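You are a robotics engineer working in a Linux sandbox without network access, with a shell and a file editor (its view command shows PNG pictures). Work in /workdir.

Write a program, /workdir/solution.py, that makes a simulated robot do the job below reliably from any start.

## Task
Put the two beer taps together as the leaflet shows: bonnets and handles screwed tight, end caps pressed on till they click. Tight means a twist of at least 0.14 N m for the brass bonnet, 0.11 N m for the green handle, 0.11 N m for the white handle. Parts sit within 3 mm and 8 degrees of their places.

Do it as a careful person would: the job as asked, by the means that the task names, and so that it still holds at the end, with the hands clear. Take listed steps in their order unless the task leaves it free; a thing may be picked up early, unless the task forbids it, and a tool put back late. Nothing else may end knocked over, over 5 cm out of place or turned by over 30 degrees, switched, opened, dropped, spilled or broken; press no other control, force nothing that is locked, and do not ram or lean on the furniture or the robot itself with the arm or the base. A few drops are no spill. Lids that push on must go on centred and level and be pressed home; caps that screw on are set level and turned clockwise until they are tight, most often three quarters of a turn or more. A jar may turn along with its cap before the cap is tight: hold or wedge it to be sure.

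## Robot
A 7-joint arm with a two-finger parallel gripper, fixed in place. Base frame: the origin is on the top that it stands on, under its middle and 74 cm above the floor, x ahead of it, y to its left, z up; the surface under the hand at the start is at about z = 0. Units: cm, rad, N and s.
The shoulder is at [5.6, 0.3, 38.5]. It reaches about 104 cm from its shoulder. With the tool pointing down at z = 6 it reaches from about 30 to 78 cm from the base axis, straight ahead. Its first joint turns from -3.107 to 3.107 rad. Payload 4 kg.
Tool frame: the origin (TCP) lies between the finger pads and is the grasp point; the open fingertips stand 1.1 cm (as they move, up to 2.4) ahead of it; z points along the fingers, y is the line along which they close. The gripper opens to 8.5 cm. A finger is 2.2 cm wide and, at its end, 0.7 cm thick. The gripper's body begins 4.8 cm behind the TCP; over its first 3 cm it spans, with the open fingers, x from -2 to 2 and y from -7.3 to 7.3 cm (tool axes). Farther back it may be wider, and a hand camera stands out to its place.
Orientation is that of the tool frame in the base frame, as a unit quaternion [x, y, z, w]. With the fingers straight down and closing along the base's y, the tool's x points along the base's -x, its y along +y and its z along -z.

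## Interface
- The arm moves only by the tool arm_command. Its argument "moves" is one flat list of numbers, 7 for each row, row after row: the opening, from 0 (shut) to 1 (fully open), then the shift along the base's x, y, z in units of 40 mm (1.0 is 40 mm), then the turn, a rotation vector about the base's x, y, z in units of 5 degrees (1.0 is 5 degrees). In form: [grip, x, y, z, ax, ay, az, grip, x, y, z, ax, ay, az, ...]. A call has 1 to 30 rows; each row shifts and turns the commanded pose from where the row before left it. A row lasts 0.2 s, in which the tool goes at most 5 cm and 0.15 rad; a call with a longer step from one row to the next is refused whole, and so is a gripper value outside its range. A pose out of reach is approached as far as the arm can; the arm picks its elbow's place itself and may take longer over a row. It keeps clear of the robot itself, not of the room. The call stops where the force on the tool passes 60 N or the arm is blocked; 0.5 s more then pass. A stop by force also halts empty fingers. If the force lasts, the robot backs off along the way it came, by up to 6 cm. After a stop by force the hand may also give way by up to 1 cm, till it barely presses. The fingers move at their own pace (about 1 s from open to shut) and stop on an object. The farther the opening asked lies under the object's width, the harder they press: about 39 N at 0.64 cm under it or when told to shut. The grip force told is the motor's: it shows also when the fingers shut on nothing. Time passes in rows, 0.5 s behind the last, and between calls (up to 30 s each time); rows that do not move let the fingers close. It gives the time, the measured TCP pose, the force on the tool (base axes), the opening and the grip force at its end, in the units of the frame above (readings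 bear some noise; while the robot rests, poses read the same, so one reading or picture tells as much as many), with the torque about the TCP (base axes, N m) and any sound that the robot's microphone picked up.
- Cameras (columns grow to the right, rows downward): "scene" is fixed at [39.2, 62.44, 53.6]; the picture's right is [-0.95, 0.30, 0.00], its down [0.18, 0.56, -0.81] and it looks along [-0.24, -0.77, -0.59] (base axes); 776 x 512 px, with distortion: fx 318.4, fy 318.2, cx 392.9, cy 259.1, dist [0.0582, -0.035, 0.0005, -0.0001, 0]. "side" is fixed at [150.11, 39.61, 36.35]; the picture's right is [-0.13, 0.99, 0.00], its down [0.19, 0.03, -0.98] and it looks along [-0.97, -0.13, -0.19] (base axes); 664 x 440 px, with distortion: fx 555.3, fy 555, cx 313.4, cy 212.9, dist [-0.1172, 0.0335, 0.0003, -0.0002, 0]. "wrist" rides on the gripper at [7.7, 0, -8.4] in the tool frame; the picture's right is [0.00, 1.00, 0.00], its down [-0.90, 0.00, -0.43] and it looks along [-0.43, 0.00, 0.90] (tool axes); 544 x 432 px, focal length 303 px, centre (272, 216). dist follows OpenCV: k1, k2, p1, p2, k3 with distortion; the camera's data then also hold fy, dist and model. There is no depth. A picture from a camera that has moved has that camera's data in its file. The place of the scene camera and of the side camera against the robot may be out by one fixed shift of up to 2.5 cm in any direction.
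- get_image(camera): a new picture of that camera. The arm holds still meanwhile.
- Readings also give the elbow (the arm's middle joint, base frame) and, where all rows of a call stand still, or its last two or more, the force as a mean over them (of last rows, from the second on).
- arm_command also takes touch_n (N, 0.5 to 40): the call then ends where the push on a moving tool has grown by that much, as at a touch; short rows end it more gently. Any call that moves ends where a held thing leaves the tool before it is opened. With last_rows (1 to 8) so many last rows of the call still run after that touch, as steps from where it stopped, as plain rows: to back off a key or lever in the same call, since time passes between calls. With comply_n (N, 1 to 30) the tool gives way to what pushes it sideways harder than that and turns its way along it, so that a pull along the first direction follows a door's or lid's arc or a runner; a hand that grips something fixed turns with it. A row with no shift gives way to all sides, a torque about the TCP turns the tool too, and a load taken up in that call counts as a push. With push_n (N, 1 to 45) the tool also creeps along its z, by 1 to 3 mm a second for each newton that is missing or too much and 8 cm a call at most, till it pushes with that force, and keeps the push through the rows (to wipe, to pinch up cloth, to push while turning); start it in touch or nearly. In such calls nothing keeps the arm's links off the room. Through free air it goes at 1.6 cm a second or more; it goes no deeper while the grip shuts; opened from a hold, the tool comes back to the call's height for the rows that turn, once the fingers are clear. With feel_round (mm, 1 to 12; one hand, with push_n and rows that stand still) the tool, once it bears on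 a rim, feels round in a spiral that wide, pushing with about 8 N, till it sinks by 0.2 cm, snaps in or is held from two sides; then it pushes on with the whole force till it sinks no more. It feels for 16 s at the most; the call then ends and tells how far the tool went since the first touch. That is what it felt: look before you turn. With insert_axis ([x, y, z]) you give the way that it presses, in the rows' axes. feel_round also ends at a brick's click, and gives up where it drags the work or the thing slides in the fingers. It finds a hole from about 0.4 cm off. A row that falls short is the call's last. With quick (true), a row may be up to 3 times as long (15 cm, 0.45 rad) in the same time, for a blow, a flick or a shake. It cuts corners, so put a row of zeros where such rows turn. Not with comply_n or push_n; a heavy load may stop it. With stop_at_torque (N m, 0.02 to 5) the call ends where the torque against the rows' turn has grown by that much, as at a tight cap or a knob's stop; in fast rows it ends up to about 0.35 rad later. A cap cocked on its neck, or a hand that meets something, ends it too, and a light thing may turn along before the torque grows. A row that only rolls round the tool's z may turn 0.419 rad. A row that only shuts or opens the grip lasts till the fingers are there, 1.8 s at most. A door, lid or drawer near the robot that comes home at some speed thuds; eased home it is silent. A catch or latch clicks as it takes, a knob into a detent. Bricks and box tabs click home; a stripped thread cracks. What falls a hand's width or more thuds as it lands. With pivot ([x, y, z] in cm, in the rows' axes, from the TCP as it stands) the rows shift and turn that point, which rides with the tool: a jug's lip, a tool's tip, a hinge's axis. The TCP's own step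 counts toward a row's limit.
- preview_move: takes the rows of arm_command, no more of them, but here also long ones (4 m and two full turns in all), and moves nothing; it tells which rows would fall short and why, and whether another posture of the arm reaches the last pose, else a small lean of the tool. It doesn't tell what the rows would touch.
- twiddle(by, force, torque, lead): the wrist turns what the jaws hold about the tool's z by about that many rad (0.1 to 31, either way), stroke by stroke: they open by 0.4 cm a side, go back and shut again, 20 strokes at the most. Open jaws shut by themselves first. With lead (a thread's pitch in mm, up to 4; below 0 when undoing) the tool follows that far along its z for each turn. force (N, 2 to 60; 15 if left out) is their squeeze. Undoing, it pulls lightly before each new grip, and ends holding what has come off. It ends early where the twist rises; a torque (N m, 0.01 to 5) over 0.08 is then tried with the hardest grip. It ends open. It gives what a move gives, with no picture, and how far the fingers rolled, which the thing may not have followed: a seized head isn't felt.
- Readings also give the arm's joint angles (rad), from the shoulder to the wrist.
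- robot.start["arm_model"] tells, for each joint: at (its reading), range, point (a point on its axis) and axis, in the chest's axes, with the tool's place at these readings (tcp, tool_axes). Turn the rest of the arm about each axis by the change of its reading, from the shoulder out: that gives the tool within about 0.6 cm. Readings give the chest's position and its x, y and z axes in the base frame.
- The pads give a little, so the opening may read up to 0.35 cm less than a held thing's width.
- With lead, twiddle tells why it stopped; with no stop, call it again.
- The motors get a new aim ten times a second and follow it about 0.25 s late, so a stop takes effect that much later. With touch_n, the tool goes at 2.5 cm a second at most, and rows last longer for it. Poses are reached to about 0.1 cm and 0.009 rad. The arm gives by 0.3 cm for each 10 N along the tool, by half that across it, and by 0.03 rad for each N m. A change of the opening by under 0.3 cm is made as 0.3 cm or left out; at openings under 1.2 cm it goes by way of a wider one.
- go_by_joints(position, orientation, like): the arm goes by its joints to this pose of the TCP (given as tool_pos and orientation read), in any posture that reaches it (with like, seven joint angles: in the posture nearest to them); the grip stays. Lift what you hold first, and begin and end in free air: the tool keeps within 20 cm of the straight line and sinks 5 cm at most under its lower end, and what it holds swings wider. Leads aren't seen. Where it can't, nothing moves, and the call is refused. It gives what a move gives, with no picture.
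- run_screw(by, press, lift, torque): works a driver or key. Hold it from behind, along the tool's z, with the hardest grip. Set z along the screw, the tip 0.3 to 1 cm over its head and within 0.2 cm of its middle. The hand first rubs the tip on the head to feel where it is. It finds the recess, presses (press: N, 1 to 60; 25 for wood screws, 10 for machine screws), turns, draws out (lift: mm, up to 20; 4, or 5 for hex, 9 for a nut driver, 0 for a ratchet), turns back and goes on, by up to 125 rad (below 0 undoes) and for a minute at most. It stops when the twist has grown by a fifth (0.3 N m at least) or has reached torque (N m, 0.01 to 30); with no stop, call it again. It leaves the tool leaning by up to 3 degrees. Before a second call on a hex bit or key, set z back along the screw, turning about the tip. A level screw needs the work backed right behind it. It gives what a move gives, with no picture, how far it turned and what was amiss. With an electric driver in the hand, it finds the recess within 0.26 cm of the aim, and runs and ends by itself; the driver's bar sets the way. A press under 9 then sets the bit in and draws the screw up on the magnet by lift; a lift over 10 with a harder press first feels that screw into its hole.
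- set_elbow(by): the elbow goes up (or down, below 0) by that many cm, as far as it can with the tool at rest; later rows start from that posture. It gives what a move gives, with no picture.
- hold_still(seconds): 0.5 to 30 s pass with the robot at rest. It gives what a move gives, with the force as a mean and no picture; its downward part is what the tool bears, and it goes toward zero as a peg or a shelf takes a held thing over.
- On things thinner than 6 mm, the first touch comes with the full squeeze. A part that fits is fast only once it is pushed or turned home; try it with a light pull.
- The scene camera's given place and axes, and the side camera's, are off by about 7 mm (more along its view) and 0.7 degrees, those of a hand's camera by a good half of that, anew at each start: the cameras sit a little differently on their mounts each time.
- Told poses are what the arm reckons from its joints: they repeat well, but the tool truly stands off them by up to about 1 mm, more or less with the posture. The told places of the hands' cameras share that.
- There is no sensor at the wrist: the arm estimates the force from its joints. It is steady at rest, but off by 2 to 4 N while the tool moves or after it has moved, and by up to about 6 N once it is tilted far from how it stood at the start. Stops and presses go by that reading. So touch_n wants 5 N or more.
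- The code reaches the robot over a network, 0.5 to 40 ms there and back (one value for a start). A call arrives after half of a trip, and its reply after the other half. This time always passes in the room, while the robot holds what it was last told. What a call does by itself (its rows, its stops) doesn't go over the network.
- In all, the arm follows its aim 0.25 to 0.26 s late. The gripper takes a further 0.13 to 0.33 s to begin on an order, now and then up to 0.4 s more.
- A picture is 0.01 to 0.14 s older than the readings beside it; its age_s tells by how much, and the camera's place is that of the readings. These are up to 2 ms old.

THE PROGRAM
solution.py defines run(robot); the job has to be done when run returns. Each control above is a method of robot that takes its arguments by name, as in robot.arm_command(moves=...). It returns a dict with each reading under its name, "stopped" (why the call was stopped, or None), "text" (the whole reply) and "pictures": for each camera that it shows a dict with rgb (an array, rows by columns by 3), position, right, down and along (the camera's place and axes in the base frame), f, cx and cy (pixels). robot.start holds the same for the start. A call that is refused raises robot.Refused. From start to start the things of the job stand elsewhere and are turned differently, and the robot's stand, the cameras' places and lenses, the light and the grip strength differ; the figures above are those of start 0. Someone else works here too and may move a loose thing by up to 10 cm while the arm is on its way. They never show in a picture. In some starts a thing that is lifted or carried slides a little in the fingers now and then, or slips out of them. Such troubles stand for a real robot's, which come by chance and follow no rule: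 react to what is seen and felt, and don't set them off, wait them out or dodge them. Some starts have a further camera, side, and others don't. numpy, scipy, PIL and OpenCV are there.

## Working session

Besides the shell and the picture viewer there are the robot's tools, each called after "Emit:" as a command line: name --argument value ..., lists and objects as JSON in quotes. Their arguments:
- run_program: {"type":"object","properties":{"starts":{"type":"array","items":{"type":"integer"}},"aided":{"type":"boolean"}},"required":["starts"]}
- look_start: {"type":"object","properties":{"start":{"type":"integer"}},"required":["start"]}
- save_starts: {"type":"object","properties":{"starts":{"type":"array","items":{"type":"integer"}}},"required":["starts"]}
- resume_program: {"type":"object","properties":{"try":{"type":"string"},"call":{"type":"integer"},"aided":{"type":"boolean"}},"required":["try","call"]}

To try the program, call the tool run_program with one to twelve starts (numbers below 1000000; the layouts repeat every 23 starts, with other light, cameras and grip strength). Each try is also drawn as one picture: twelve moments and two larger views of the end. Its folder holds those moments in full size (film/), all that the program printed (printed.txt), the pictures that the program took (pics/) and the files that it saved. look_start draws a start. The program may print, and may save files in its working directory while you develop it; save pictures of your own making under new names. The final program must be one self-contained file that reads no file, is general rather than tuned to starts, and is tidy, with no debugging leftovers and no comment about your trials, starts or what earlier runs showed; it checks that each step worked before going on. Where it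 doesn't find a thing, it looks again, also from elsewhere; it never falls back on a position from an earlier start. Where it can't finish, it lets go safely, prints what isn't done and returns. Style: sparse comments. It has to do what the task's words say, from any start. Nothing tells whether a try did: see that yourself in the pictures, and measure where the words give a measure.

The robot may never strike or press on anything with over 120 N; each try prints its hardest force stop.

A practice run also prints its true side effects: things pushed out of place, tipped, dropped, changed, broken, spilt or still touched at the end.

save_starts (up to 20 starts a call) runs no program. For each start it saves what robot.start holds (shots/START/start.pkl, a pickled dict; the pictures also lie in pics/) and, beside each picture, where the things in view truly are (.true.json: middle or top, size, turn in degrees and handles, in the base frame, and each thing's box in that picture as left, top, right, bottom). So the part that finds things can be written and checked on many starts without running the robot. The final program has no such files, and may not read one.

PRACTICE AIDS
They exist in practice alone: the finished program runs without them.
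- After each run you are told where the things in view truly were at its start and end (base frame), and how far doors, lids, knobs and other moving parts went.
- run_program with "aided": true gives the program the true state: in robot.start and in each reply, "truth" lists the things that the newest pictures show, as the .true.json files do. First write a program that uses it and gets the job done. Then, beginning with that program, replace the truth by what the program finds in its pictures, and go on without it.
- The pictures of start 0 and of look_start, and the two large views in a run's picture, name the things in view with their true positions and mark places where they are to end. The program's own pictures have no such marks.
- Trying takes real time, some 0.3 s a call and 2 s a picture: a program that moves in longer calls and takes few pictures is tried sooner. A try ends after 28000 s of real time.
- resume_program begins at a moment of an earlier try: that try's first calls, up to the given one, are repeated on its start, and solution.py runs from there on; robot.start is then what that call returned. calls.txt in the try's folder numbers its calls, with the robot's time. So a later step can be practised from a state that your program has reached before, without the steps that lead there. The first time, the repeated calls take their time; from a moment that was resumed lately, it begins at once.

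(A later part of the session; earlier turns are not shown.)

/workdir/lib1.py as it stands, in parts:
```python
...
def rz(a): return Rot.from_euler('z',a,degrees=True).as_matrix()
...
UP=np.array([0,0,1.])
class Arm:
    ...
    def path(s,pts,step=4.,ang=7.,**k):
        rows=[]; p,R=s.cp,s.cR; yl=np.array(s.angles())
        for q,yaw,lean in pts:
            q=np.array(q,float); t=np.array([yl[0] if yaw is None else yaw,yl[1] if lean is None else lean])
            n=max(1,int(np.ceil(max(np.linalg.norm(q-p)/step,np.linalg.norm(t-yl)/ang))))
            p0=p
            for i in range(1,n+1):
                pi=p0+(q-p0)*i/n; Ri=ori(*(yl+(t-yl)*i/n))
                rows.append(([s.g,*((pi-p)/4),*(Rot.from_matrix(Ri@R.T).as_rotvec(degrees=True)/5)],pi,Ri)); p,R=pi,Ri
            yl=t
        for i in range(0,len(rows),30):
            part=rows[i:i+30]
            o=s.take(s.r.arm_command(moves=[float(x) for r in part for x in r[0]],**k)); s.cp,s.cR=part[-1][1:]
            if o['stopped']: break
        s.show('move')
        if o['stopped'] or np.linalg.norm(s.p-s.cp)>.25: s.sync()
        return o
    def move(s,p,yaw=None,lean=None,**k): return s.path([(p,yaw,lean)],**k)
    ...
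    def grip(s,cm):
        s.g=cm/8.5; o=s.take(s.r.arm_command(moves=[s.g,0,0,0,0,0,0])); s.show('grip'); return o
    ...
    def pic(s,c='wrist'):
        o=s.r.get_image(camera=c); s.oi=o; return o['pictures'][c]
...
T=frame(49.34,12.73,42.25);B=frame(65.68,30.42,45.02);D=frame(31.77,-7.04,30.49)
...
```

View /workdir/v/a.png

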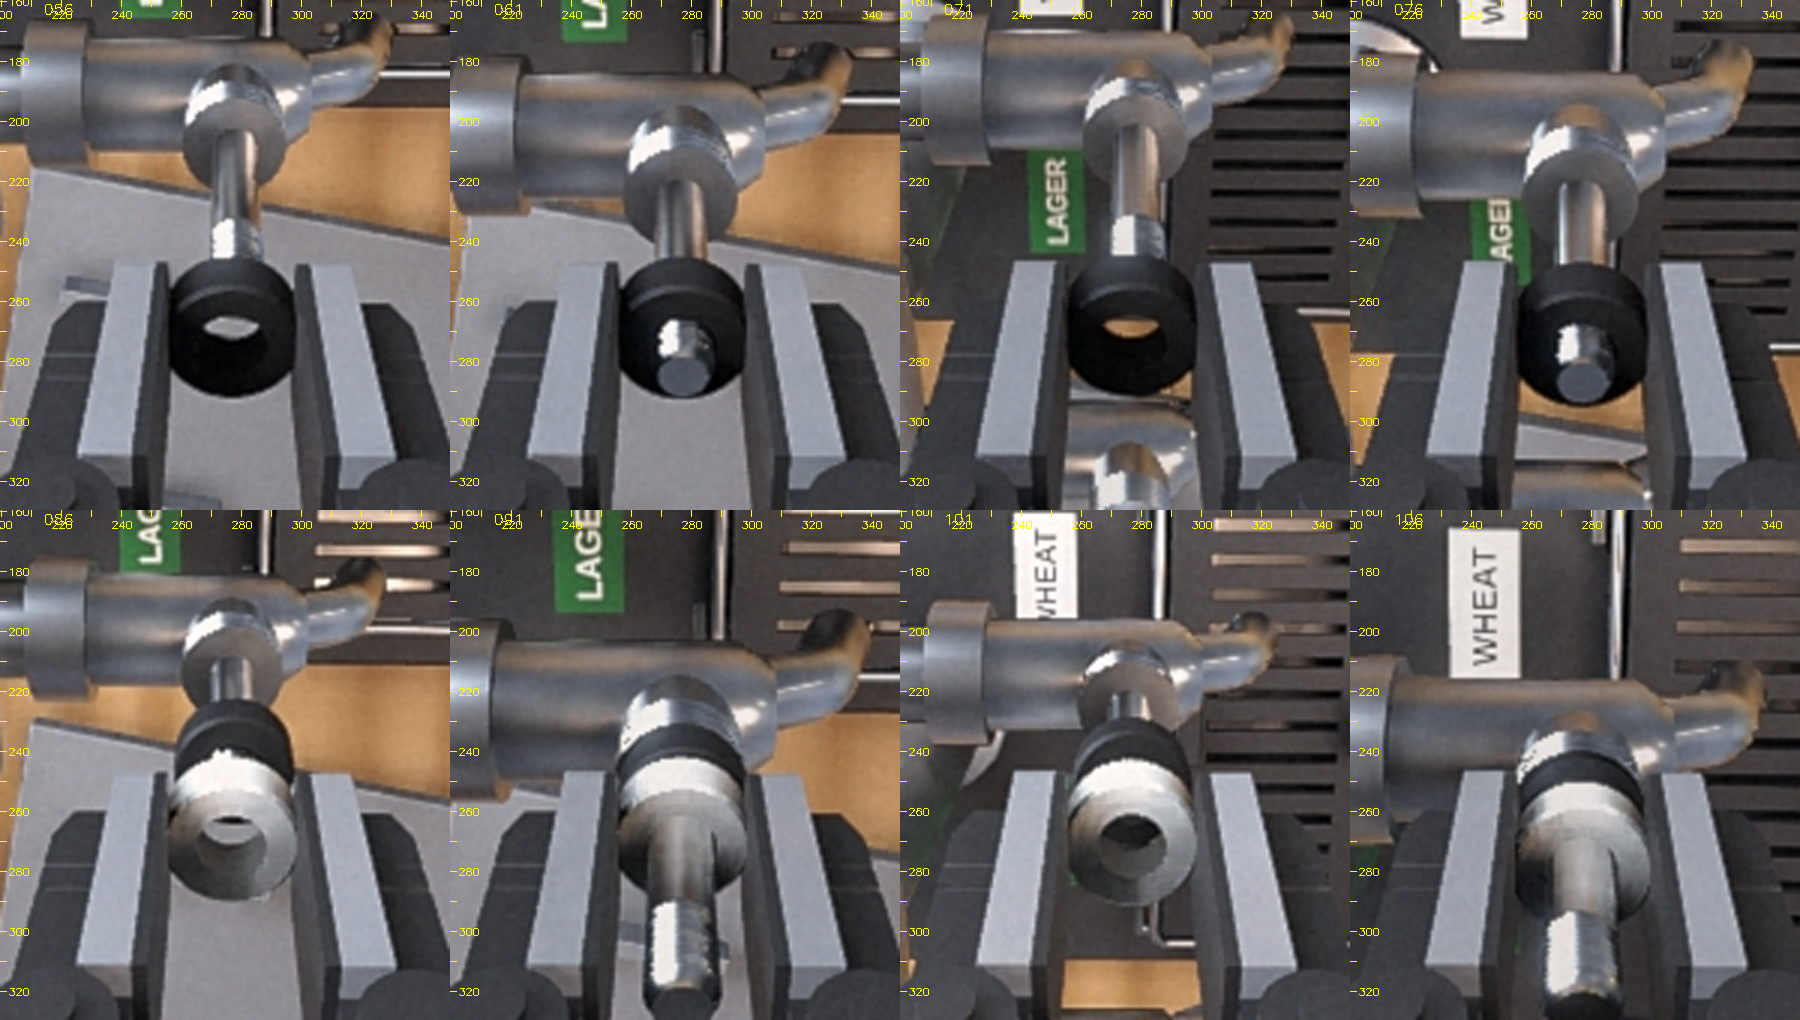

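```bash
cd /workdir; cat > m.py <<'E'
def run(robot):
    a=Arm(robot); a.g=1.1/8.5
    a.cp=a.cp-.4*UP
    for i in range(10):
        a.move(a.cp-.2*UP); 
        if a.F[2]>35: break
    a.pic()
    a.grip(2.6)
    a.move([*a.cp[:2],a.p[2]+1.5]); a.grip(1.0); a.pic()
    a.move([*a.cp[:2],18.45+2.4+.4],step=.4,touch_n=30)
    a.move([*a.cp[:2],18.45+2.4-1],step=.2,touch_n=15); a.pic()
    a.grip(2.6); a.move(a.cp+6*UP)
E
sed -i "s/if o\['stopped'\] or np.linalg.norm(s.p-s.cp)>.25: s.sync()/if o['stopped']: s.cp=s.cp+(u:=(part[-1][1]-p00)\/max(1e-9,np.linalg.norm(part[-1][1]-p00)))*((s.p-s.cp)@u)/; s/            p0=p$/            p0=p00=p/" lib1.py
cat lib1.py m.py > solution.py; head -50 runs/010_start0/calls.txt | tail -12
```

```text
39 46.8 s get_image
40 51.5 s arm_command
41 53.1 s arm_command
42 55.0 s arm_command
43 56.5 s arm_command
44 59.5 s arm_command
45 59.5 s get_image
46 61.9 s arm_command
47 63.5 s arm_command
48 64.9 s arm_command
49 64.9 s get_image
50 66.0 s arm_command
```

Emit:
resume_program --try "010_start0" --call 46

```text
start 0: the program ran to its end; ended at 76 s after 18 calls; force stops 0; side effects: none; picture: runs/011_start0/film.png
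truly, at the start (base frame, cm): tap tower middle [49.4, 12.8, 11.2], turned 42.0 degrees; drip pan middle [35.0, -12.7, 2.1], turned 30.0 degrees; drip grid middle [28.7, -1.9, 3.1], turned 30.0 degrees; rubber seal middle [67.5, 18.1, 1.4], turned 45.0 degrees; friction ring middle [74.6, 25.1, 1.4], turned 45.0 degrees; steel collar middle [63.6, 21.9, 1.7], turned 45.0 degrees; rubber seal middle [71.1, 21.6, 1.4], turned 45.0 degrees; friction ring middle [78.1, 28.7, 1.4], turned 45.0 degrees; steel collar middle [67.2, 25.5, 1.7], turned 45.0 degrees; brass bonnet middle [60.8, 28.3, 2.4], turned 45.0 degrees; green handle middle [62.9, 40.3, 5.1], turned 45.0 degrees; orange end cap middle [70.7, 29.0, 1.9], turned 45.0 degrees; brass bonnet middle [67.9, 35.4, 2.4], turned 45.0 degrees; white handle middle [55.8, 33.3, 5.1], turned 45.0 degrees; blue end cap middle [74.2, 32.6, 1.9], turned 45.0 degrees; drip tray board middle [31.7, -7.1, 1.1], turned 30.0 degrees
truly, at the end (base frame, cm): tap tower middle [49.4, 12.8, 11.2], turned 42.0 degrees; drip pan middle [53.3, 8.4, 2.3], turned 42.0 degrees; drip grid middle [53.4, 8.4, 3.8], turned 42.0 degrees; rubber seal middle [46.1, 9.1, 21.5], turned 71.0 degrees; friction ring middle [74.6, 25.1, 1.4], turned 45.0 degrees; steel collar middle [63.6, 21.9, 1.7], turned 45.0 degrees; rubber seal middle [71.1, 21.6, 1.4], turned 45.0 degrees; friction ring middle [78.1, 28.7, 1.4], turned 45.0 degrees; steel collar middle [67.2, 25.5, 1.7], turned 45.0 degrees; brass bonnet middle [60.8, 28.3, 2.4], turned 45.0 degrees; green handle middle [62.9, 40.3, 5.1], turned 45.0 degrees; orange end cap middle [70.7, 29.0, 1.9], turned 45.0 degrees; brass bonnet middle [67.9, 35.4, 2.4], turned 45.0 degrees;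 white handle middle [55.8, 33.3, 5.1], turned 45.0 degrees; blue end cap middle [74.2, 32.6, 1.9], turned 45.0 degrees; drip tray board middle [31.7, -7.1, 1.1], turned 30.0 degrees
63 move p [45.96  9.01 24.02] e [-0.02 -0.04  0.37] 0.2 F [-1.  -0.3 12.8] gap 1.77 38.3 q7 1.4 el 68
63 move p [46.01  9.02 23.85] e [ 0.03 -0.03  0.4 ] 0.0 F [-2.2 -1.7 13. ] gap 1.77 38.9 q7 1.4 el 68
64 move p [46.01  9.   23.67] e [ 0.03 -0.05  0.42] 0.0 F [-2.8 -1.1 13.9] gap 1.77 39.0 q7 1.4 el 68
65 move p [46.01  8.99 23.67] e [ 0.03 -0.06  0.62] 0.0 F [-4.  -1.  18.3] gap 1.77 39.1 q7 1.4 el 68
65 move p [46.01  8.99 23.67] e [ 0.03 -0.06  0.82] 0.1 F [-5.1 -1.  22.9] gap 1.77 39.0 q7 1.4 el 68
66 move p [46.01  8.99 23.67] e [ 0.03 -0.06  1.02] 0.1 F [-6.2 -0.9 27.4] gap 1.77 38.8 q7 1.4 el 68
67 move p [46.01  8.99 23.67] e [ 0.03 -0.06  1.22] 0.1 F [-7.5 -0.9 32. ] gap 1.77 39.0 q7 1.4 el 68
68 move p [46.01  8.99 23.66] e [ 0.03 -0.06  1.41] 0.2 F [-8.9 -0.9 36.4] gap 1.77 38.7 q7 1.4 el 68
69 grip p [46.    8.99 23.66] e [ 0.02 -0.06  1.41] 0.1 F [-1.3 -0.8  2.5] gap 2.64 0.1 q7 1.4 el 68
70 move p [45.85  9.02 25.08] e [-0.13 -0.03 -0.08] 0.2 F [ 1.3 -0.5 -0.6] gap 2.64 0.0 q7 1.3 el 68
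71 grip p [45.87  9.02 25.1 ] e [-0.11 -0.03 -0.06] 0.2 F [ 1.2 -0.7 -0.6] gap 1.05 0.1 q7 1.3 el 68
73 move p [45.94  8.95 24.33] e [-0.04 -0.1   3.08] 0.4 F [-0.3 -0.4  3.6] gap 0.75 7.5 q7 1.4 el 68 stopped in row 7: TOUCH
74 move p [45.89  8.99 24.33] e [-0.09 -0.06  4.48] 0.3 F [-1.2  0.6  1.9] gap 0.93 0.2 q7 1.4 el 68 stopped in row 2: the held thing left the tool; the commanded pose is now the measured one
75 grip p [45.89  8.99 24.32] e [-0.09 -0.06 -0.01] 0.3 F [-0.7  0.2  0.9] gap 2.64 0.1 q7 1.4 el 68
76 move p [45.89  9.01 30.34] e [-0.09 -0.04  0.01] 0.1 F [ 0.6  0.  -1.4] gap 2.64 0.1 q7 1.3 el 70
```

```bash
cd /workdir; cat > m.py <<'E'
def run(robot):
    a=Arm(robot); a.g=1.1/8.5
    c=a.cp.copy(); print(c)
    def pr(): print('   ',np.round(rz(-T.yaw)@(a.cp-T(-5,-.5,0)),2),np.round(rz(-T.yaw)@(a.p-T(-5,-.5,0)),2),np.round(rz(-T.yaw)@a.F,1))
    a.show=lambda t:pr()
    for ax in (0,1):
        u=rz(T.yaw)[:,ax]
        for d in (.15,.3,.45,0,-.15,-.3,-.45,0): a.move(c+u*d)
    c=T(-5,-.5,23.0)
    a.move(c,step=.2)
    for d in ((-.1,0),(-.2,0),(-.2,.15),(0,.2),(.2,0),(0,-.2)):
        a.move(c+rz(T.yaw)@[*d,0])
    a.move(c-UP,step=.2,touch_n=20)
    c=a.p.copy()
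    for ax in (0,1):
        u=rz(T.yaw)[:,ax]
        for d in (.15,.3,.45,0,-.15,-.3,-.45,0): a.move(c+u*d)
E
cat lib1.py m.py > solution.py
```

```text
(no output)
```

Emit:
resume_program --try "010_start0" --call 46

```text
start 0: the program ran to its end; ended at 92 s after 40 calls; force stops 0; side effects: tap seal1 is still touched; picture: runs/012_start0/film.png
truly, at the start (base frame, cm): tap tower middle [49.4, 12.8, 11.2], turned 42.0 degrees; drip pan middle [35.0, -12.7, 2.1], turned 30.0 degrees; drip grid middle [28.7, -1.9, 3.1], turned 30.0 degrees; rubber seal middle [67.5, 18.1, 1.4], turned 45.0 degrees; friction ring middle [74.6, 25.1, 1.4], turned 45.0 degrees; steel collar middle [63.6, 21.9, 1.7], turned 45.0 degrees; rubber seal middle [71.1, 21.6, 1.4], turned 45.0 degrees; friction ring middle [78.1, 28.7, 1.4], turned 45.0 degrees; steel collar middle [67.2, 25.5, 1.7], turned 45.0 degrees; brass bonnet middle [60.8, 28.3, 2.4], turned 45.0 degrees; green handle middle [62.9, 40.3, 5.1], turned 45.0 degrees; orange end cap middle [70.7, 29.0, 1.9], turned 45.0 degrees; brass bonnet middle [67.9, 35.4, 2.4], turned 45.0 degrees; white handle middle [55.8, 33.3, 5.1], turned 45.0 degrees; blue end cap middle [74.2, 32.6, 1.9], turned 45.0 degrees; drip tray board middle [31.7, -7.1, 1.1], turned 30.0 degrees
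truly, at the end (base frame, cm): tap tower middle [49.4, 12.8, 11.2], turned 42.0 degrees; drip pan middle [53.3, 8.4, 2.3], turned 42.0 degrees; drip grid middle [53.4, 8.4, 3.8], turned 42.0 degrees; rubber seal middle [46.0, 9.0, 20.1], turned 74.0 degrees; friction ring middle [74.6, 25.1, 1.4], turned 45.0 degrees; steel collar middle [63.6, 21.9, 1.7], turned 45.0 degrees; rubber seal middle [71.1, 21.6, 1.4], turned 45.0 degrees; friction ring middle [78.1, 28.7, 1.4], turned 45.0 degrees; steel collar middle [67.2, 25.5, 1.7], turned 45.0 degrees; brass bonnet middle [60.8, 28.3, 2.4], turned 45.0 degrees; green handle middle [62.9, 40.3, 5.1], turned 45.0 degrees; orange end cap middle [70.7, 29.0, 1.9], turned 45.0 degrees; brass bonnet middle [67.9, 35.4, 2.4], turned 45.0 degrees; white handle middle [55.8, 33.3, 5.1], turned 45.0 degrees; blue end cap middle [74.2, 32.6, 1.9], turned 45.0 degrees; drip tray board middle [31.7, -7.1, 1.1], turned 30.0 degrees
[45.98  9.05 24.25]
    [ 0.19  0.04 24.25] [ 0.05  0.03 24.23] [-4.3  0.4 14.7]
    [ 0.34  0.04 24.25] [ 0.05  0.03 24.22] [-6.  -0.4 15. ]
    [ 0.49  0.04 24.25] [ 0.05  0.02 24.21] [-8.6  0.6 15.9]
    [ 0.04  0.04 24.25] [ 0.03  0.01 24.19] [-1.2 -0.6 13.4]
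    [-0.11  0.04 24.25] [ 0.    0.01 24.18] [ 3.4 -1.  11. ]
    [-0.26  0.04 24.25] [-0.04  0.   24.15] [ 4.3 -0.6 10. ]
    [-0.41  0.04 24.25] [-0.16 -0.   24.07] [ 5.2 -1.9  8.9]
    [ 0.04  0.04 24.25] [-0.14 -0.01 24.07] [-2.  -2.1  9. ]
    [ 0.04  0.19 24.25] [-0.14  0.01 24.07] [-2.6 -3.9  8.8]
    [ 0.04  0.34 24.25] [-0.14  0.01 24.07] [-1.4 -5.2  8.3]
    [ 0.04  0.49 24.25] [-0.1   0.06 24.05] [-1.8 -7.4  7.6]
    [ 0.04  0.04 24.25] [-0.09  0.06 24.04] [-3.  -0.9  9.4]
    [ 0.04 -0.11 24.25] [-0.09  0.04 24.04] [-2.5  1.2  9.9]
    [ 0.04 -0.26 24.25] [-0.09 -0.03 24.  ] [-2.1  3.2  8.9]
    [ 0.04 -0.41 24.25] [-0.03 -0.1  23.98] [-2.   4.5  9.5]
    [ 0.04  0.04 24.25] [-0.04 -0.08 23.98] [-1.2 -1.8  6. ]
    [ 0.  0. 23.] [-0.   -0.02 23.63] [-1.9  2.2 26.4]
    [-0.1  0.  23. ] [-0.02 -0.02 23.63] [-1.2  0.8 28. ]
    [-0.2 -0.  23. ] [-0.02 -0.02 23.63] [ 0.4  1.5 27.9]
    [-0.2   0.15 23.  ] [-0.02 -0.02 23.63] [ 1.6 -0.1 27.3]
    [ 0.   0.2 23. ] [-0.02 -0.02 23.63] [-1.6 -1.6 27.3]
    [ 0.2  0.  23. ] [-0.   -0.02 23.63] [-6.7  2.6 28.9]
    [-0.  -0.2 23. ] [-0.01 -0.03 23.63] [-3.4  3.9 28.8]
    [ 0.  0. 22.] [-0.04 -0.03 22.01] [-0.4  1.3 10.7]
    [ 0.11 -0.03 22.01] [-0.01 -0.03 21.91] [-3.   2.7 13.2]
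    [ 0.26 -0.03 22.01] [-0.   -0.04 21.9 ] [-5.4  2.9 12.2]
    [ 0.41 -0.03 22.01] [ 0.01 -0.03 21.89] [-7.   2.3 12.3]
    [-0.04 -0.03 22.01] [-0.   -0.02 21.88] [-0.3  1.2 10. ]
    [-0.19 -0.03 22.01] [-0.01 -0.03 21.88] [1.3 1.8 9.9]
    [-0.34 -0.03 22.01] [-0.02 -0.03 21.87] [5.6 1.1 9.1]
    [-0.49 -0.03 22.01] [-0.06 -0.03 21.86] [8.9 0.3 8.9]
    [-0.04 -0.03 22.01] [-0.04 -0.03 21.85] [-0.   1.  10.3]
    [-0.04  0.12 22.01] [-0.04 -0.03 21.85] [-0.7 -1.1 10.1]
    [-0.04  0.27 22.01] [-0.04 -0.02 21.85] [ 0.5 -2.6  9.5]
    [-0.04  0.42 22.01] [-0.04 -0.   21.84] [ 0.  -4.6  8.8]
    [-0.04 -0.03 22.01] [-0.04 -0.01 21.83] [-0.2  1.3  9.9]
    [-0.04 -0.18 22.01] [-0.03 -0.04 21.8 ] [-0.2  4.1 10.4]
    [-0.04 -0.33 22.01] [-0.04 -0.05 21.8 ] [-1.1  5.3  9.4]
    [-0.04 -0.48 22.01] [-0.03 -0.05 21.8 ] [-0.9  7.5  9.8]
    [-0.04 -0.03 22.01] [-0.03 -0.04 21.8 ] [0.3 0.8 7.4]
```

```bash
cd /workdir && ls && cat lib1.py && cat m.py && cat last.sh && ls runs
```

```text
cal0.npy
cal0.py
crop.py
geo.py
last.sh
lib0.py
lib1.py
m.py
meas.py
mont.py
off.py
pics
runs
shots
solution.py
start0
tab.py
tab.txt
v
zoom.py
import numpy as np, cv2, time, pickle
from scipy.spatial.transform import Rotation as Rot
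np.set_printoptions(precision=2,suppress=True,linewidth=200)
DOWN=np.array([[-1.,0,0],[0,1,0],[0,0,-1]])
def rz(a): return Rot.from_euler('z',a,degrees=True).as_matrix()
def ry(a): return Rot.from_euler('y',a,degrees=True).as_matrix()
def ori(yaw,lean=0): return rz(yaw)@ry(-lean)@DOWN
def tip(g): return 2.4-5.715+np.sqrt(32.66-(g/2-.6)**2)
def azim(p): return np.degrees(np.arctan2(p[1],p[0]-6))
UP=np.array([0,0,1.])
class Arm:
    def __init__(s,robot):
        s.r=robot; s.take(robot.start); s.g=min(1,s.gap/8.5); s.sync()
        if s.o['grasp_force']>5: s.g=max(0,(s.gap-.7)/8.5)
    def sync(s):
        s.cp=s.p.copy(); s.cR=s.R.copy()
    def angles(s):
        y=s.cR[:,1]; yaw=np.degrees(np.arctan2(-y[0],y[1]))
        near=np.degrees(s.q[6])+180+azim(s.cp)
        yaw+=360*round((near-yaw)/360)
        z=rz(-yaw)@s.cR[:,2]
        return yaw,np.degrees(np.arctan2(z[0],-z[2]))
    def take(s,o):
        s.o=o; s.p=np.array(o['tool_pos'],float); s.R=Rot.from_quat(o['orientation']).as_matrix()
        s.gap=o['finger_gap']; s.F=np.array(o['contact_force']); s.q=np.array(o['joint angles']); return o
    def show(s,tag):
        o=s.o; known=('clock','tool_pos','orientation','contact_force','mean force','moment','finger_gap','grasp_force','joint','elbow','chest')
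        extra=[l[:150].replace("the force on the tool changed by as much as was asked; the commanded pose now lies on the row","TOUCH").split("'s line")[0] for l in o['text'].split('\n') if not l.startswith(known)]
        print(f"{o['clock']:.0f} {tag} p",s.p,'e',s.p-s.cp,'%.1f'%np.degrees(Rot.from_matrix(s.cR@s.R.T).magnitude()),'F',s.F,'gap',s.gap,o['grasp_force'],'q7 %.1f el %.0f'%(s.q[6],o['elbow'][2]),*extra)
    def path(s,pts,step=4.,ang=7.,**k):
        rows=[]; p,R=s.cp,s.cR; yl=np.array(s.angles())
        for q,yaw,lean in pts:
            q=np.array(q,float); t=np.array([yl[0] if yaw is None else yaw,yl[1] if lean is None else lean])
            n=max(1,int(np.ceil(max(np.linalg.norm(q-p)/step,np.linalg.norm(t-yl)/ang))))
            p0=p00=p
            for i in range(1,n+1):
                pi=p0+(q-p0)*i/n; Ri=ori(*(yl+(t-yl)*i/n))
                rows.append(([s.g,*((pi-p)/4),*(Rot.from_matrix(Ri@R.T).as_rotvec(degrees=True)/5)],pi,Ri)); p,R=pi,Ri
            yl=t
        for i in range(0,len(rows),30):
            part=rows[i:i+30]
            o=s.take(s.r.arm_command(moves=[float(x) for r in part for x in r[0]],**k)); s.cp,s.cR=part[-1][1:]
            if o['stopped']: break
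        s.show('move')
        if o['stopped']: s.cp=s.cp+(u:=(part[-1][1]-p00)/max(1e-9,np.linalg.norm(part[-1][1]-p00)))*((s.p-s.cp)@u)
        return o
    def move(s,p,yaw=None,lean=None,**k): return s.path([(p,yaw,lean)],**k)
    def still(s,n,**k):
        o=s.take(s.r.arm_command(moves=[s.g,0,0,0,0,0,0]*n,**k)); s.show('still')
        if k: s.sync()
        return o
    def grip(s,cm):
        s.g=cm/8.5; o=s.take(s.r.arm_command(moves=[s.g,0,0,0,0,0,0])); s.show('grip'); return o
    def twiddle(s,**k):
        o=s.take(s.r.twiddle(**k)); s.show('twiddle'); s.sync(); s.g=s.gap/8.5; return o
    def pic(s,c='wrist'):
        o=s.r.get_image(camera=c); s.oi=o; return o['pictures'][c]
def frame(x,y,yaw):
    f=lambda *L: np.array([x,y,0])+rz(yaw)@np.array(L,float); f.yaw=yaw; return f
T=frame(49.34,12.73,42.25);B=frame(65.68,30.42,45.02);D=frame(31.77,-7.04,30.49)
def tcp(tipat,yaw,lean,g): return np.array(tipat)-ori(yaw,lean)[:,2]*tip(g)
def run(robot):
    a=Arm(robot); a.g=1.1/8.5
    c=a.cp.copy(); print(c)
    def pr(): print('   ',np.round(rz(-T.yaw)@(a.cp-T(-5,-.5,0)),2),np.round(rz(-T.yaw)@(a.p-T(-5,-.5,0)),2),np.round(rz(-T.yaw)@a.F,1))
    a.show=lambda t:pr()
    for ax in (0,1):
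        u=rz(T.yaw)[:,ax]
        for d in (.15,.3,.45,0,-.15,-.3,-.45,0): a.move(c+u*d)
    c=T(-5,-.5,23.0)
    a.move(c,step=.2)
    for d in ((-.1,0),(-.2,0),(-.2,.15),(0,.2),(.2,0),(0,-.2)):
        a.move(c+rz(T.yaw)@[*d,0])
    a.move(c-UP,step=.2,touch_n=20)
    c=a.p.copy()
    for ax in (0,1):
        u=rz(T.yaw)[:,ax]
        for d in (.15,.3,.45,0,-.15,-.3,-.45,0): a.move(c+u*d)
ls -d /workdir/runs/* | tail -${1:-1}
003_start0
004_start0
005_start0
006_start0
007_start0
008_start0
009_start0
010_start0
011_start0
012_start0
```

```bash
cd /workdir && cat geo.py off.py cal0.py meas.py mont.py zoom.py crop.py; head -30 tab.txt
```

```text
import numpy as np, cv2, json, pickle
def proj(cam,P):
    P=np.asarray(P,float); d=P-np.asarray(cam['position'])
    x=d@np.asarray(cam['right']); y=d@np.asarray(cam['down']); z=d@np.asarray(cam['along'])
    x=x/z;y=y/z
    if cam.get('dist') is not None:
        k1,k2,p1,p2,k3=cam['dist']; r=x*x+y*y; s=1+k1*r+k2*r*r+k3*r**3
        x,y=x*s+2*p1*x*y+p2*(r+2*x*x), y*s+p1*(r+2*y*y)+2*p2*x*y
    return np.stack([cam['f']*x+cam['cx'],cam.get('fy',cam['f'])*y+cam['cy']],-1)
def ray(cam,uv):
    uv=np.asarray(uv,float)
    K=np.array([[cam['f'],0,cam['cx']],[0,cam.get('fy',cam['f']),cam['cy']],[0,0,1]])
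    n=cv2.undistortPoints(uv.reshape(-1,1,2),K,np.asarray(cam.get('dist',[0]*5),float)).reshape(uv.shape)
    return n[...,:1]*np.asarray(cam['right'])+n[...,1:]*np.asarray(cam['down'])+np.asarray(cam['along'])
def onz(cam,uv,z):
    d=ray(cam,uv);p=np.asarray(cam['position']); return p+d*((z-p[2])/d[...,2:])
def tri(obs):
    A=np.zeros((3,3));b=np.zeros(3)
    for c,uv in obs:
        d=ray(c,uv);d/=np.linalg.norm(d);M=np.eye(3)-np.outer(d,d);A+=M;b+=M@np.asarray(c['position'])
    return np.linalg.solve(A,b)
def start(s): return pickle.load(open(f'shots/{s}/start.pkl','rb'))
def load(p):
    p=p.replace('.png','').replace('.json','')
    c=json.load(open(p+'.json')); c['rgb']=cv2.imread(p+'.png')[...,::-1].copy()
    for k in('position','right','down','along'): c[k]=np.array(c[k])
    return c
import numpy as np, cv2, glob, json
from geo import load
from scipy.spatial.transform import Rotation as Rot
from scipy.optimize import least_squares
from mont import mont
np.set_printoptions(precision=3,suppress=True,linewidth=200)
def rz(a): return Rot.from_euler('z',a,degrees=True).as_matrix()
class V:
    def __init__(s,p):
        c=load(p); s.name=p; s.rgb=c['rgb']; s.img=cv2.GaussianBlur(c['rgb'].astype(np.float32),(0,0),.6)
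        s.p0=c['position']; A=np.stack([c['right'],c['down'],c['along']],1); u,_,vt=np.linalg.svd(A); s.A0=u@vt
        s.set(np.zeros(8))
    def set(s,k):
        s.p=s.p0+s.A0@k[:3]; s.A=s.A0@Rot.from_rotvec(np.radians(k[3:6])).as_matrix(); s.f=302.6*(1+k[6]/100); s.k1=k[7]/100
    def proj(s,P):
        d=(np.asarray(P,float)-s.p)@s.A; n=d[...,:2]/np.maximum(d[...,2:],.1)
        n=n*(1+s.k1*np.minimum((n*n).sum(-1,keepdims=True),3))
        return n*s.f+[271.5,215.5]
    def ray(s,uv):
        n=(np.asarray(uv,float)-[271.5,215.5])/s.f
        return np.concatenate([n,np.ones_like(n[...,:1])],-1)@s.A.T
    def onz(s,uv,z):
        d=s.ray(uv); return s.p+d*((z-s.p[2])/d[...,2:])
    def at(s,uv,im=None):
        uv=np.asarray(uv,np.float32); sh=uv.shape[:-1]; uv=uv.reshape(sh[0],-1,2)
        o=cv2.remap(s.img if im is None else im,uv[...,0],uv[...,1],cv2.INTER_LINEAR,borderMode=cv2.BORDER_REPLICATE)
        return o.reshape(*sh,-1)
FM=np.zeros((432,544),np.uint8)
cv2.fillPoly(FM,[np.array([[125,258],[168,258],[172,320],[130,432],[0,432],[0,340],[60,325]]),np.array([[385,258],[430,258],[490,330],[544,345],[544,432],[425,432],[382,320]])],1)
def search(v,uv,n,k):
    t=np.stack([-n[:,1],n[:,0]],1); s=np.arange(-k-1,k+1.01,.5)
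    pr=v.at(uv[:,None,None]+s[None,:,None,None]*n[:,None,None]+np.array([-1.5,0,1.5])[None,None,:,None]*t[:,None,None]).mean(2)
    g=np.linalg.norm(pr[:,2:]-pr[:,:-2],axis=2); s=s[1:-1]
    i=np.clip(g.argmax(1),1,len(s)-2); r=np.arange(len(i)); a,b,c=g[r,i-1],g[r,i],g[r,i+1]
    ok=(b>=a)&(b>=c)&(b>10)
    off=s[i]+.25*(a-c)/np.minimum(a-2*b+c,-1e-6)
    ij=np.clip(uv.round().astype(int),0,[543,431])
    ok&=(uv>k+3).all(1)&(uv<[541-k,429-k]).all(1)&(FM[ij[:,1],ij[:,0]]==0)
    return uv+n*np.where(ok,off,0)[:,None],ok,pr
def tri(obs):
    A=np.zeros((3,3));b=np.zeros(3)
    for c,uv in obs:
        d=c.ray(uv);d/=np.linalg.norm(d);M=np.eye(3)-np.outer(d,d);A+=M;b+=M@c.p
    P=np.linalg.solve(A,b); return P,np.array([np.linalg.norm(c.proj(P)-uv) for c,uv in obs])
from off import *
vs=[V(p) for p in sorted(glob.glob('runs/00[45]_start0/pics/*wrist.png')) if '000_' not in p]
# x: cam 8, then per box x,y,yaw,w,h,ztop ; zbottom ; bevel
x0=np.array([0]*8+[49.4,12.8,42,22,22,1, 65.8,30.4,45,20,25,1, 31.7,-7.1,30,21,25,1, 0],float)
def box(x,b,side,top):
    cx,cy,yaw,w,h,zt=x[8+6*b:14+6*b]; t=np.linspace(-.46,.46,25)
    nx,ny=[(1,0),(0,1),(-1,0),(0,-1)][side]
    L=np.stack([w*(nx/2-ny*t),h*(ny/2+nx*t),np.full(25,zt if top else x[-1])],1)
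    return L@rz(yaw).T+[cx,cy,0], rz(yaw)@[nx,ny,0]
x=x0.copy()
for it,k in enumerate([9,6,4,2.5,2]):
    O=[]
    for v in vs:
        v.set(x)
        for b in range(3):
            for side in range(4):
                P,N=box(x,b,side,True); top=(v.p-P[0])@N<0
                P,N=box(x,b,side,top)
                if ((P-v.p)@v.A[:,2]).min()<3: continue
                uv=v.proj(P); t=uv[-1]-uv[0]; n=np.array([t[1],-t[0]])/np.linalg.norm(t)
                if (v.proj(P[12]+N*.1)-uv[12])@n<0: n=-n
                q,ok,pr=search(v,uv,np.tile(n,(25,1)),k)
                a=v.at(q+n*3);c=v.at(q-n*3); wood=lambda a:(a[:,0]-a[:,2])/(a[:,0]+a[:,2]+10)
                ok&=(wood(a)>.15)&(wood(c)<.12)
                if ok.sum()>4: O.append((v,b,side,top,ok,q[ok],n))
    def res(x):
        for v in vs: v.set(x)
        return np.concatenate([(v.proj(box(x,b,s,top)[0][ok])-q)@n for v,b,s,top,ok,q,n in O])
    r=least_squares(res,x,loss='cauchy',f_scale=max(.4,k/6)); x=r.x
    print(k,len(r.fun),np.median(abs(r.fun)),x[:8],x[8:].round(2))
for v in vs: v.set(x)
for v in vs:
    print(v.name[5:8],v.name[-13:-10],' '.join('%d%d%s:%.1f'%(b,s,'t' if top else 'b',np.median((q-v.proj(box(x,b,s,top)[0][ok]))@n)) for w,b,s,top,ok,q,n in O if w is v))
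np.save('cal0.npy',x)
from off import *
x=np.load('cal0.npy')
def view(r,n):
    v=V(f'runs/00{r}_start0/pics/{n:03d}_wrist.png'); v.set(x); return v
def fr(b):
    c=np.array([*x[8+6*b:10+6*b],0]); R=rz(x[10+6*b]); return (lambda L: np.asarray(L)@R.T+c),(lambda P:(P-c)@R)
TW,TWi=fr(0); PB,PBi=fr(1); DB,DBi=fr(2)
def rect(v,F,xr,yr,z,ppc=40):
    X,Y=np.meshgrid(np.arange(xr[0],xr[1],1/ppc),np.arange(yr[1],yr[0],-1/ppc))
    o=v.at(v.proj(F(np.stack([X,Y,X*0+z],-1))),v.rgb[...,::-1].copy()).astype(np.uint8)
    for u in range(int(np.ceil(xr[0])),int(xr[1])+1):
        for w in range(int(np.ceil(yr[0])),int(yr[1])+1):
            cv2.circle(o,(round((u-xr[0])*ppc),round((yr[1]-w)*ppc)),1,(0,0,255),-1)
        cv2.putText(o,str(u),(round((u-xr[0])*ppc)-5,12),0,.4,(0,255,255))
    for w in range(int(np.ceil(yr[0])),int(yr[1])+1): cv2.putText(o,str(w),(0,round((yr[1]-w)*ppc)+4),0,.4,(0,255,255))
    return o
if __name__=='__main__':
    a,b,c,d=view(5,11),view(5,17),view(5,23),view(5,5)
    P=lambda X,Y,x0,y0,ox,oy:[(X-ox)/4-.5+x0,(Y-oy)/4-.5+y0]
    for nm,pts in dict(tip=[(325,746),(944,786),(1592,790),(568,1519)],boss=[(314,432),(938,492),(1596,508),(512,1353)],thr=[(323,662),(942,700),(1594,712),None],spout=[(90,58),(800,40),(1599,36),None]).items():
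        o=[(v,P(*p,*k)) for v,p,k in zip((a,b,c,d),pts,((240,85,0,0),(220,80,640,0),(190,80,1280,0),(190,70,0,840))) if p]
        Q,e=tri(o); print(nm,TWi(Q),e)
    Q=TW([-5.5,-3,20]); print('dist',[((Q-v.p)@v.A[:,2])/v.f/4 for v in (a,b,c,d)])
    cv2.imwrite('v/a.png',mont([rect(view(5,34),TW,(-11.5,11.5),(-11.5,11.5),1.2),rect(view(5,40),TW,(-11.5,11.5),(-11.5,11.5),1.6),rect(view(4,38),DB,(-11.5,11.5),(-11.5,11.5),3.2),rect(view(4,43),DB,(-11.5,11.5),(-11.5,11.5),2.6)],2))
import sys,cv2,numpy as np
# mont.py out cols scale files...
def mont(ims,cols,sc=1,labels=None):
    ims=[cv2.resize(i,None,fx=sc,fy=sc,interpolation=cv2.INTER_CUBIC if sc>1 else cv2.INTER_AREA) for i in ims]
    h=max(i.shape[0] for i in ims);w=max(i.shape[1] for i in ims)
    rows=-(-len(ims)//cols);o=np.zeros((rows*h,cols*w,3),np.uint8)
    for k,i in enumerate(ims):
        if i.ndim==2: i=np.dstack([i]*3)
        i=np.ascontiguousarray(i)
        if labels: cv2.putText(i,str(labels[k]),(3,14),0,.5,(0,255,255),1)
        o[k//cols*h:k//cols*h+i.shape[0],k%cols*w:k%cols*w+i.shape[1]]=i
    return o
if __name__=='__main__':
    f=sys.argv[4:]
    cv2.imwrite(sys.argv[1],mont([cv2.imread(x) for x in f],int(sys.argv[2]),float(sys.argv[3]),[x.split('/')[-1][:-4] for x in f]))
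import sys
from crop import *
# zoom.py cols scale x y w h files
c,sc,x,y,w,h=int(sys.argv[1]),float(sys.argv[2]),*map(int,sys.argv[3:7]); f=sys.argv[7:]
cv2.imwrite('v/a.png',mont([crop(p,x,y,w,h,sc) for p in f],c,1,['     '+p.split('/')[-1][:3] for p in f]))
import sys,cv2,numpy as np
from mont import mont
def crop(f,x,y,w,h,sc):
    im=cv2.imread(f) if isinstance(f,str) else f
    o=cv2.resize(im[y:y+h,x:x+w],None,fx=sc,fy=sc,interpolation=cv2.INTER_CUBIC)
    for u in range(-(-x//10)*10,x+w,10):
        X=int((u-x+.5)*sc);cv2.line(o,(X,0),(X,6),(0,255,255));
        if u%20==0: cv2.putText(o,str(u),(X-10,18),0,.35,(0,255,255))
    for v in range(-(-y//10)*10,y+h,10):
        Y=int((v-y+.5)*sc);cv2.line(o,(0,Y),(6,Y),(0,255,255));
        if v%20==0: cv2.putText(o,str(v),(8,Y+4),0,.35,(0,255,255))
    return o
== 0 [41.75, -3.47, 39.34] [0.0, 1.0, 0.0, 0.0] ['scene', 'wrist', 'side'] [39.2  62.44 53.6 ] [150.11  39.61  36.35] 302.6 (432, 544, 3) None [-0.0, -0.02, 38.47]
    blue end cap [74.2, 32.6, 1.9] [3.0, 3.0, 1.8] 45.0 [1.0, 2.9] {}
    brass bonnet [60.8, 28.3, 2.4] [3.0, 2.9, 2.8] 45.0 [1.0, 3.8] {}
    brass bonnet [67.9, 35.4, 2.4] [3.0, 2.9, 2.8] 45.0 [1.0, 3.8] {}
    drip grid [28.7, -1.9, 3.1] [16.9, 7.6, 1.8] 30.0 [2.2, 4.0] {}
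    drip pan [35.0, -12.7, 2.1] [17.8, 8.5, 2.2] 30.0 [1.0, 3.2] {}
    drip tray board [31.7, -7.1, 1.1] [21.0, 25.0, 2.2] 30.0 [0.0, 2.2] {}
    friction ring [74.6, 25.1, 1.4] [1.8, 1.7, 0.8] 45.0 [1.0, 1.8] {}
    friction ring [78.1, 28.7, 1.4] [1.8, 1.7, 0.8] 45.0 [1.0, 1.8] {}
    green handle [62.9, 40.3, 5.1] [2.9, 2.9, 8.2] 45.0 [1.0, 9.2] {}
    orange end cap [70.7, 29.0, 1.9] [3.0, 3.0, 1.8] 45.0 [1.0, 2.9] {}
    rubber seal [67.5, 18.1, 1.4] [1.8, 1.7, 0.8] 45.0 [1.0, 1.8] {}
    rubber seal [71.1, 21.6, 1.4] [1.8, 1.7, 0.8] 45.0 [1.0, 1.8] {}
    steel collar [63.6, 21.9, 1.7] [1.9, 1.8, 1.4] 45.0 [1.0, 2.4] {}
    steel collar [67.2, 25.5, 1.7] [1.9, 1.8, 1.4] 45.0 [1.0, 2.4] {}
    tap tower [49.4, 12.8, 11.2] [22.0, 22.0, 22.4] 42.0 [0.0, 22.4] {}
    white handle [55.8, 33.3, 5.1] [2.9, 2.9, 8.2] 45.0 [1.0, 9.2] {}
== 1 [24.84, 38.66, 41.46] [0.0, 1.0, 0.0, 0.0] ['scene', 'wrist', 'side'] [39.28 63.38 68.76] [140.23  33.29  50.11] 302.6 (432, 544, 3) None [0.01, 0.02, 38.49]
    blue end cap [74.2, 32.6, 1.9] [3.0, 3.0, 1.8] 45.0 [1.0, 2.9] {}
    brass bonnet [60.8, 28.3, 2.4] [3.0, 2.9, 2.8] 45.0 [1.0, 3.8] {}
    brass bonnet [67.9, 35.4, 2.4] [3.0, 2.9, 2.8] 45.0 [1.0, 3.8] {}
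    drip grid [22.1, -6.2, 3.1] [16.9, 7.6, 1.8] 48.0 [2.2, 4.0] {}
    drip pan [31.4, -14.6, 2.1] [17.8, 8.5, 2.2] 48.0 [1.0, 3.2] {}
    friction ring [74.6, 25.1, 1.4] [1.8, 1.7, 0.8] 45.0 [1.0, 1.8] {}
    friction ring [78.1, 28.7, 1.4] [1.8, 1.7, 0.8] 45.0 [1.0, 1.8] {}
    green handle [62.9, 40.3, 5.1] [2.9, 2.9, 8.2] 45.0 [1.0, 9.2] {}
    left curtain [14.2, 59.9, 43.4] None None None {'handles': [[18.7, 64.5, 54.0]], 'moves': 'slides', 'axis': [-0.71, -0.71, 0.0], 'now': 64.46, 'shut_open': [0.0, 80.6]}
    orange end cap [70.7, 29.0, 1.9] [3.0, 3.0, 1.8] 45.0 [1.0, 2.9] {}
    rubber seal [67.5, 18.1, 1.4] [1.8, 1.7, 0.8] 45.0 [1.0, 1.8] {}
    rubber seal [71.1, 21.6, 1.4] [1.8, 1.7, 0.8] 45.0 [1.0, 1.8] {}
```

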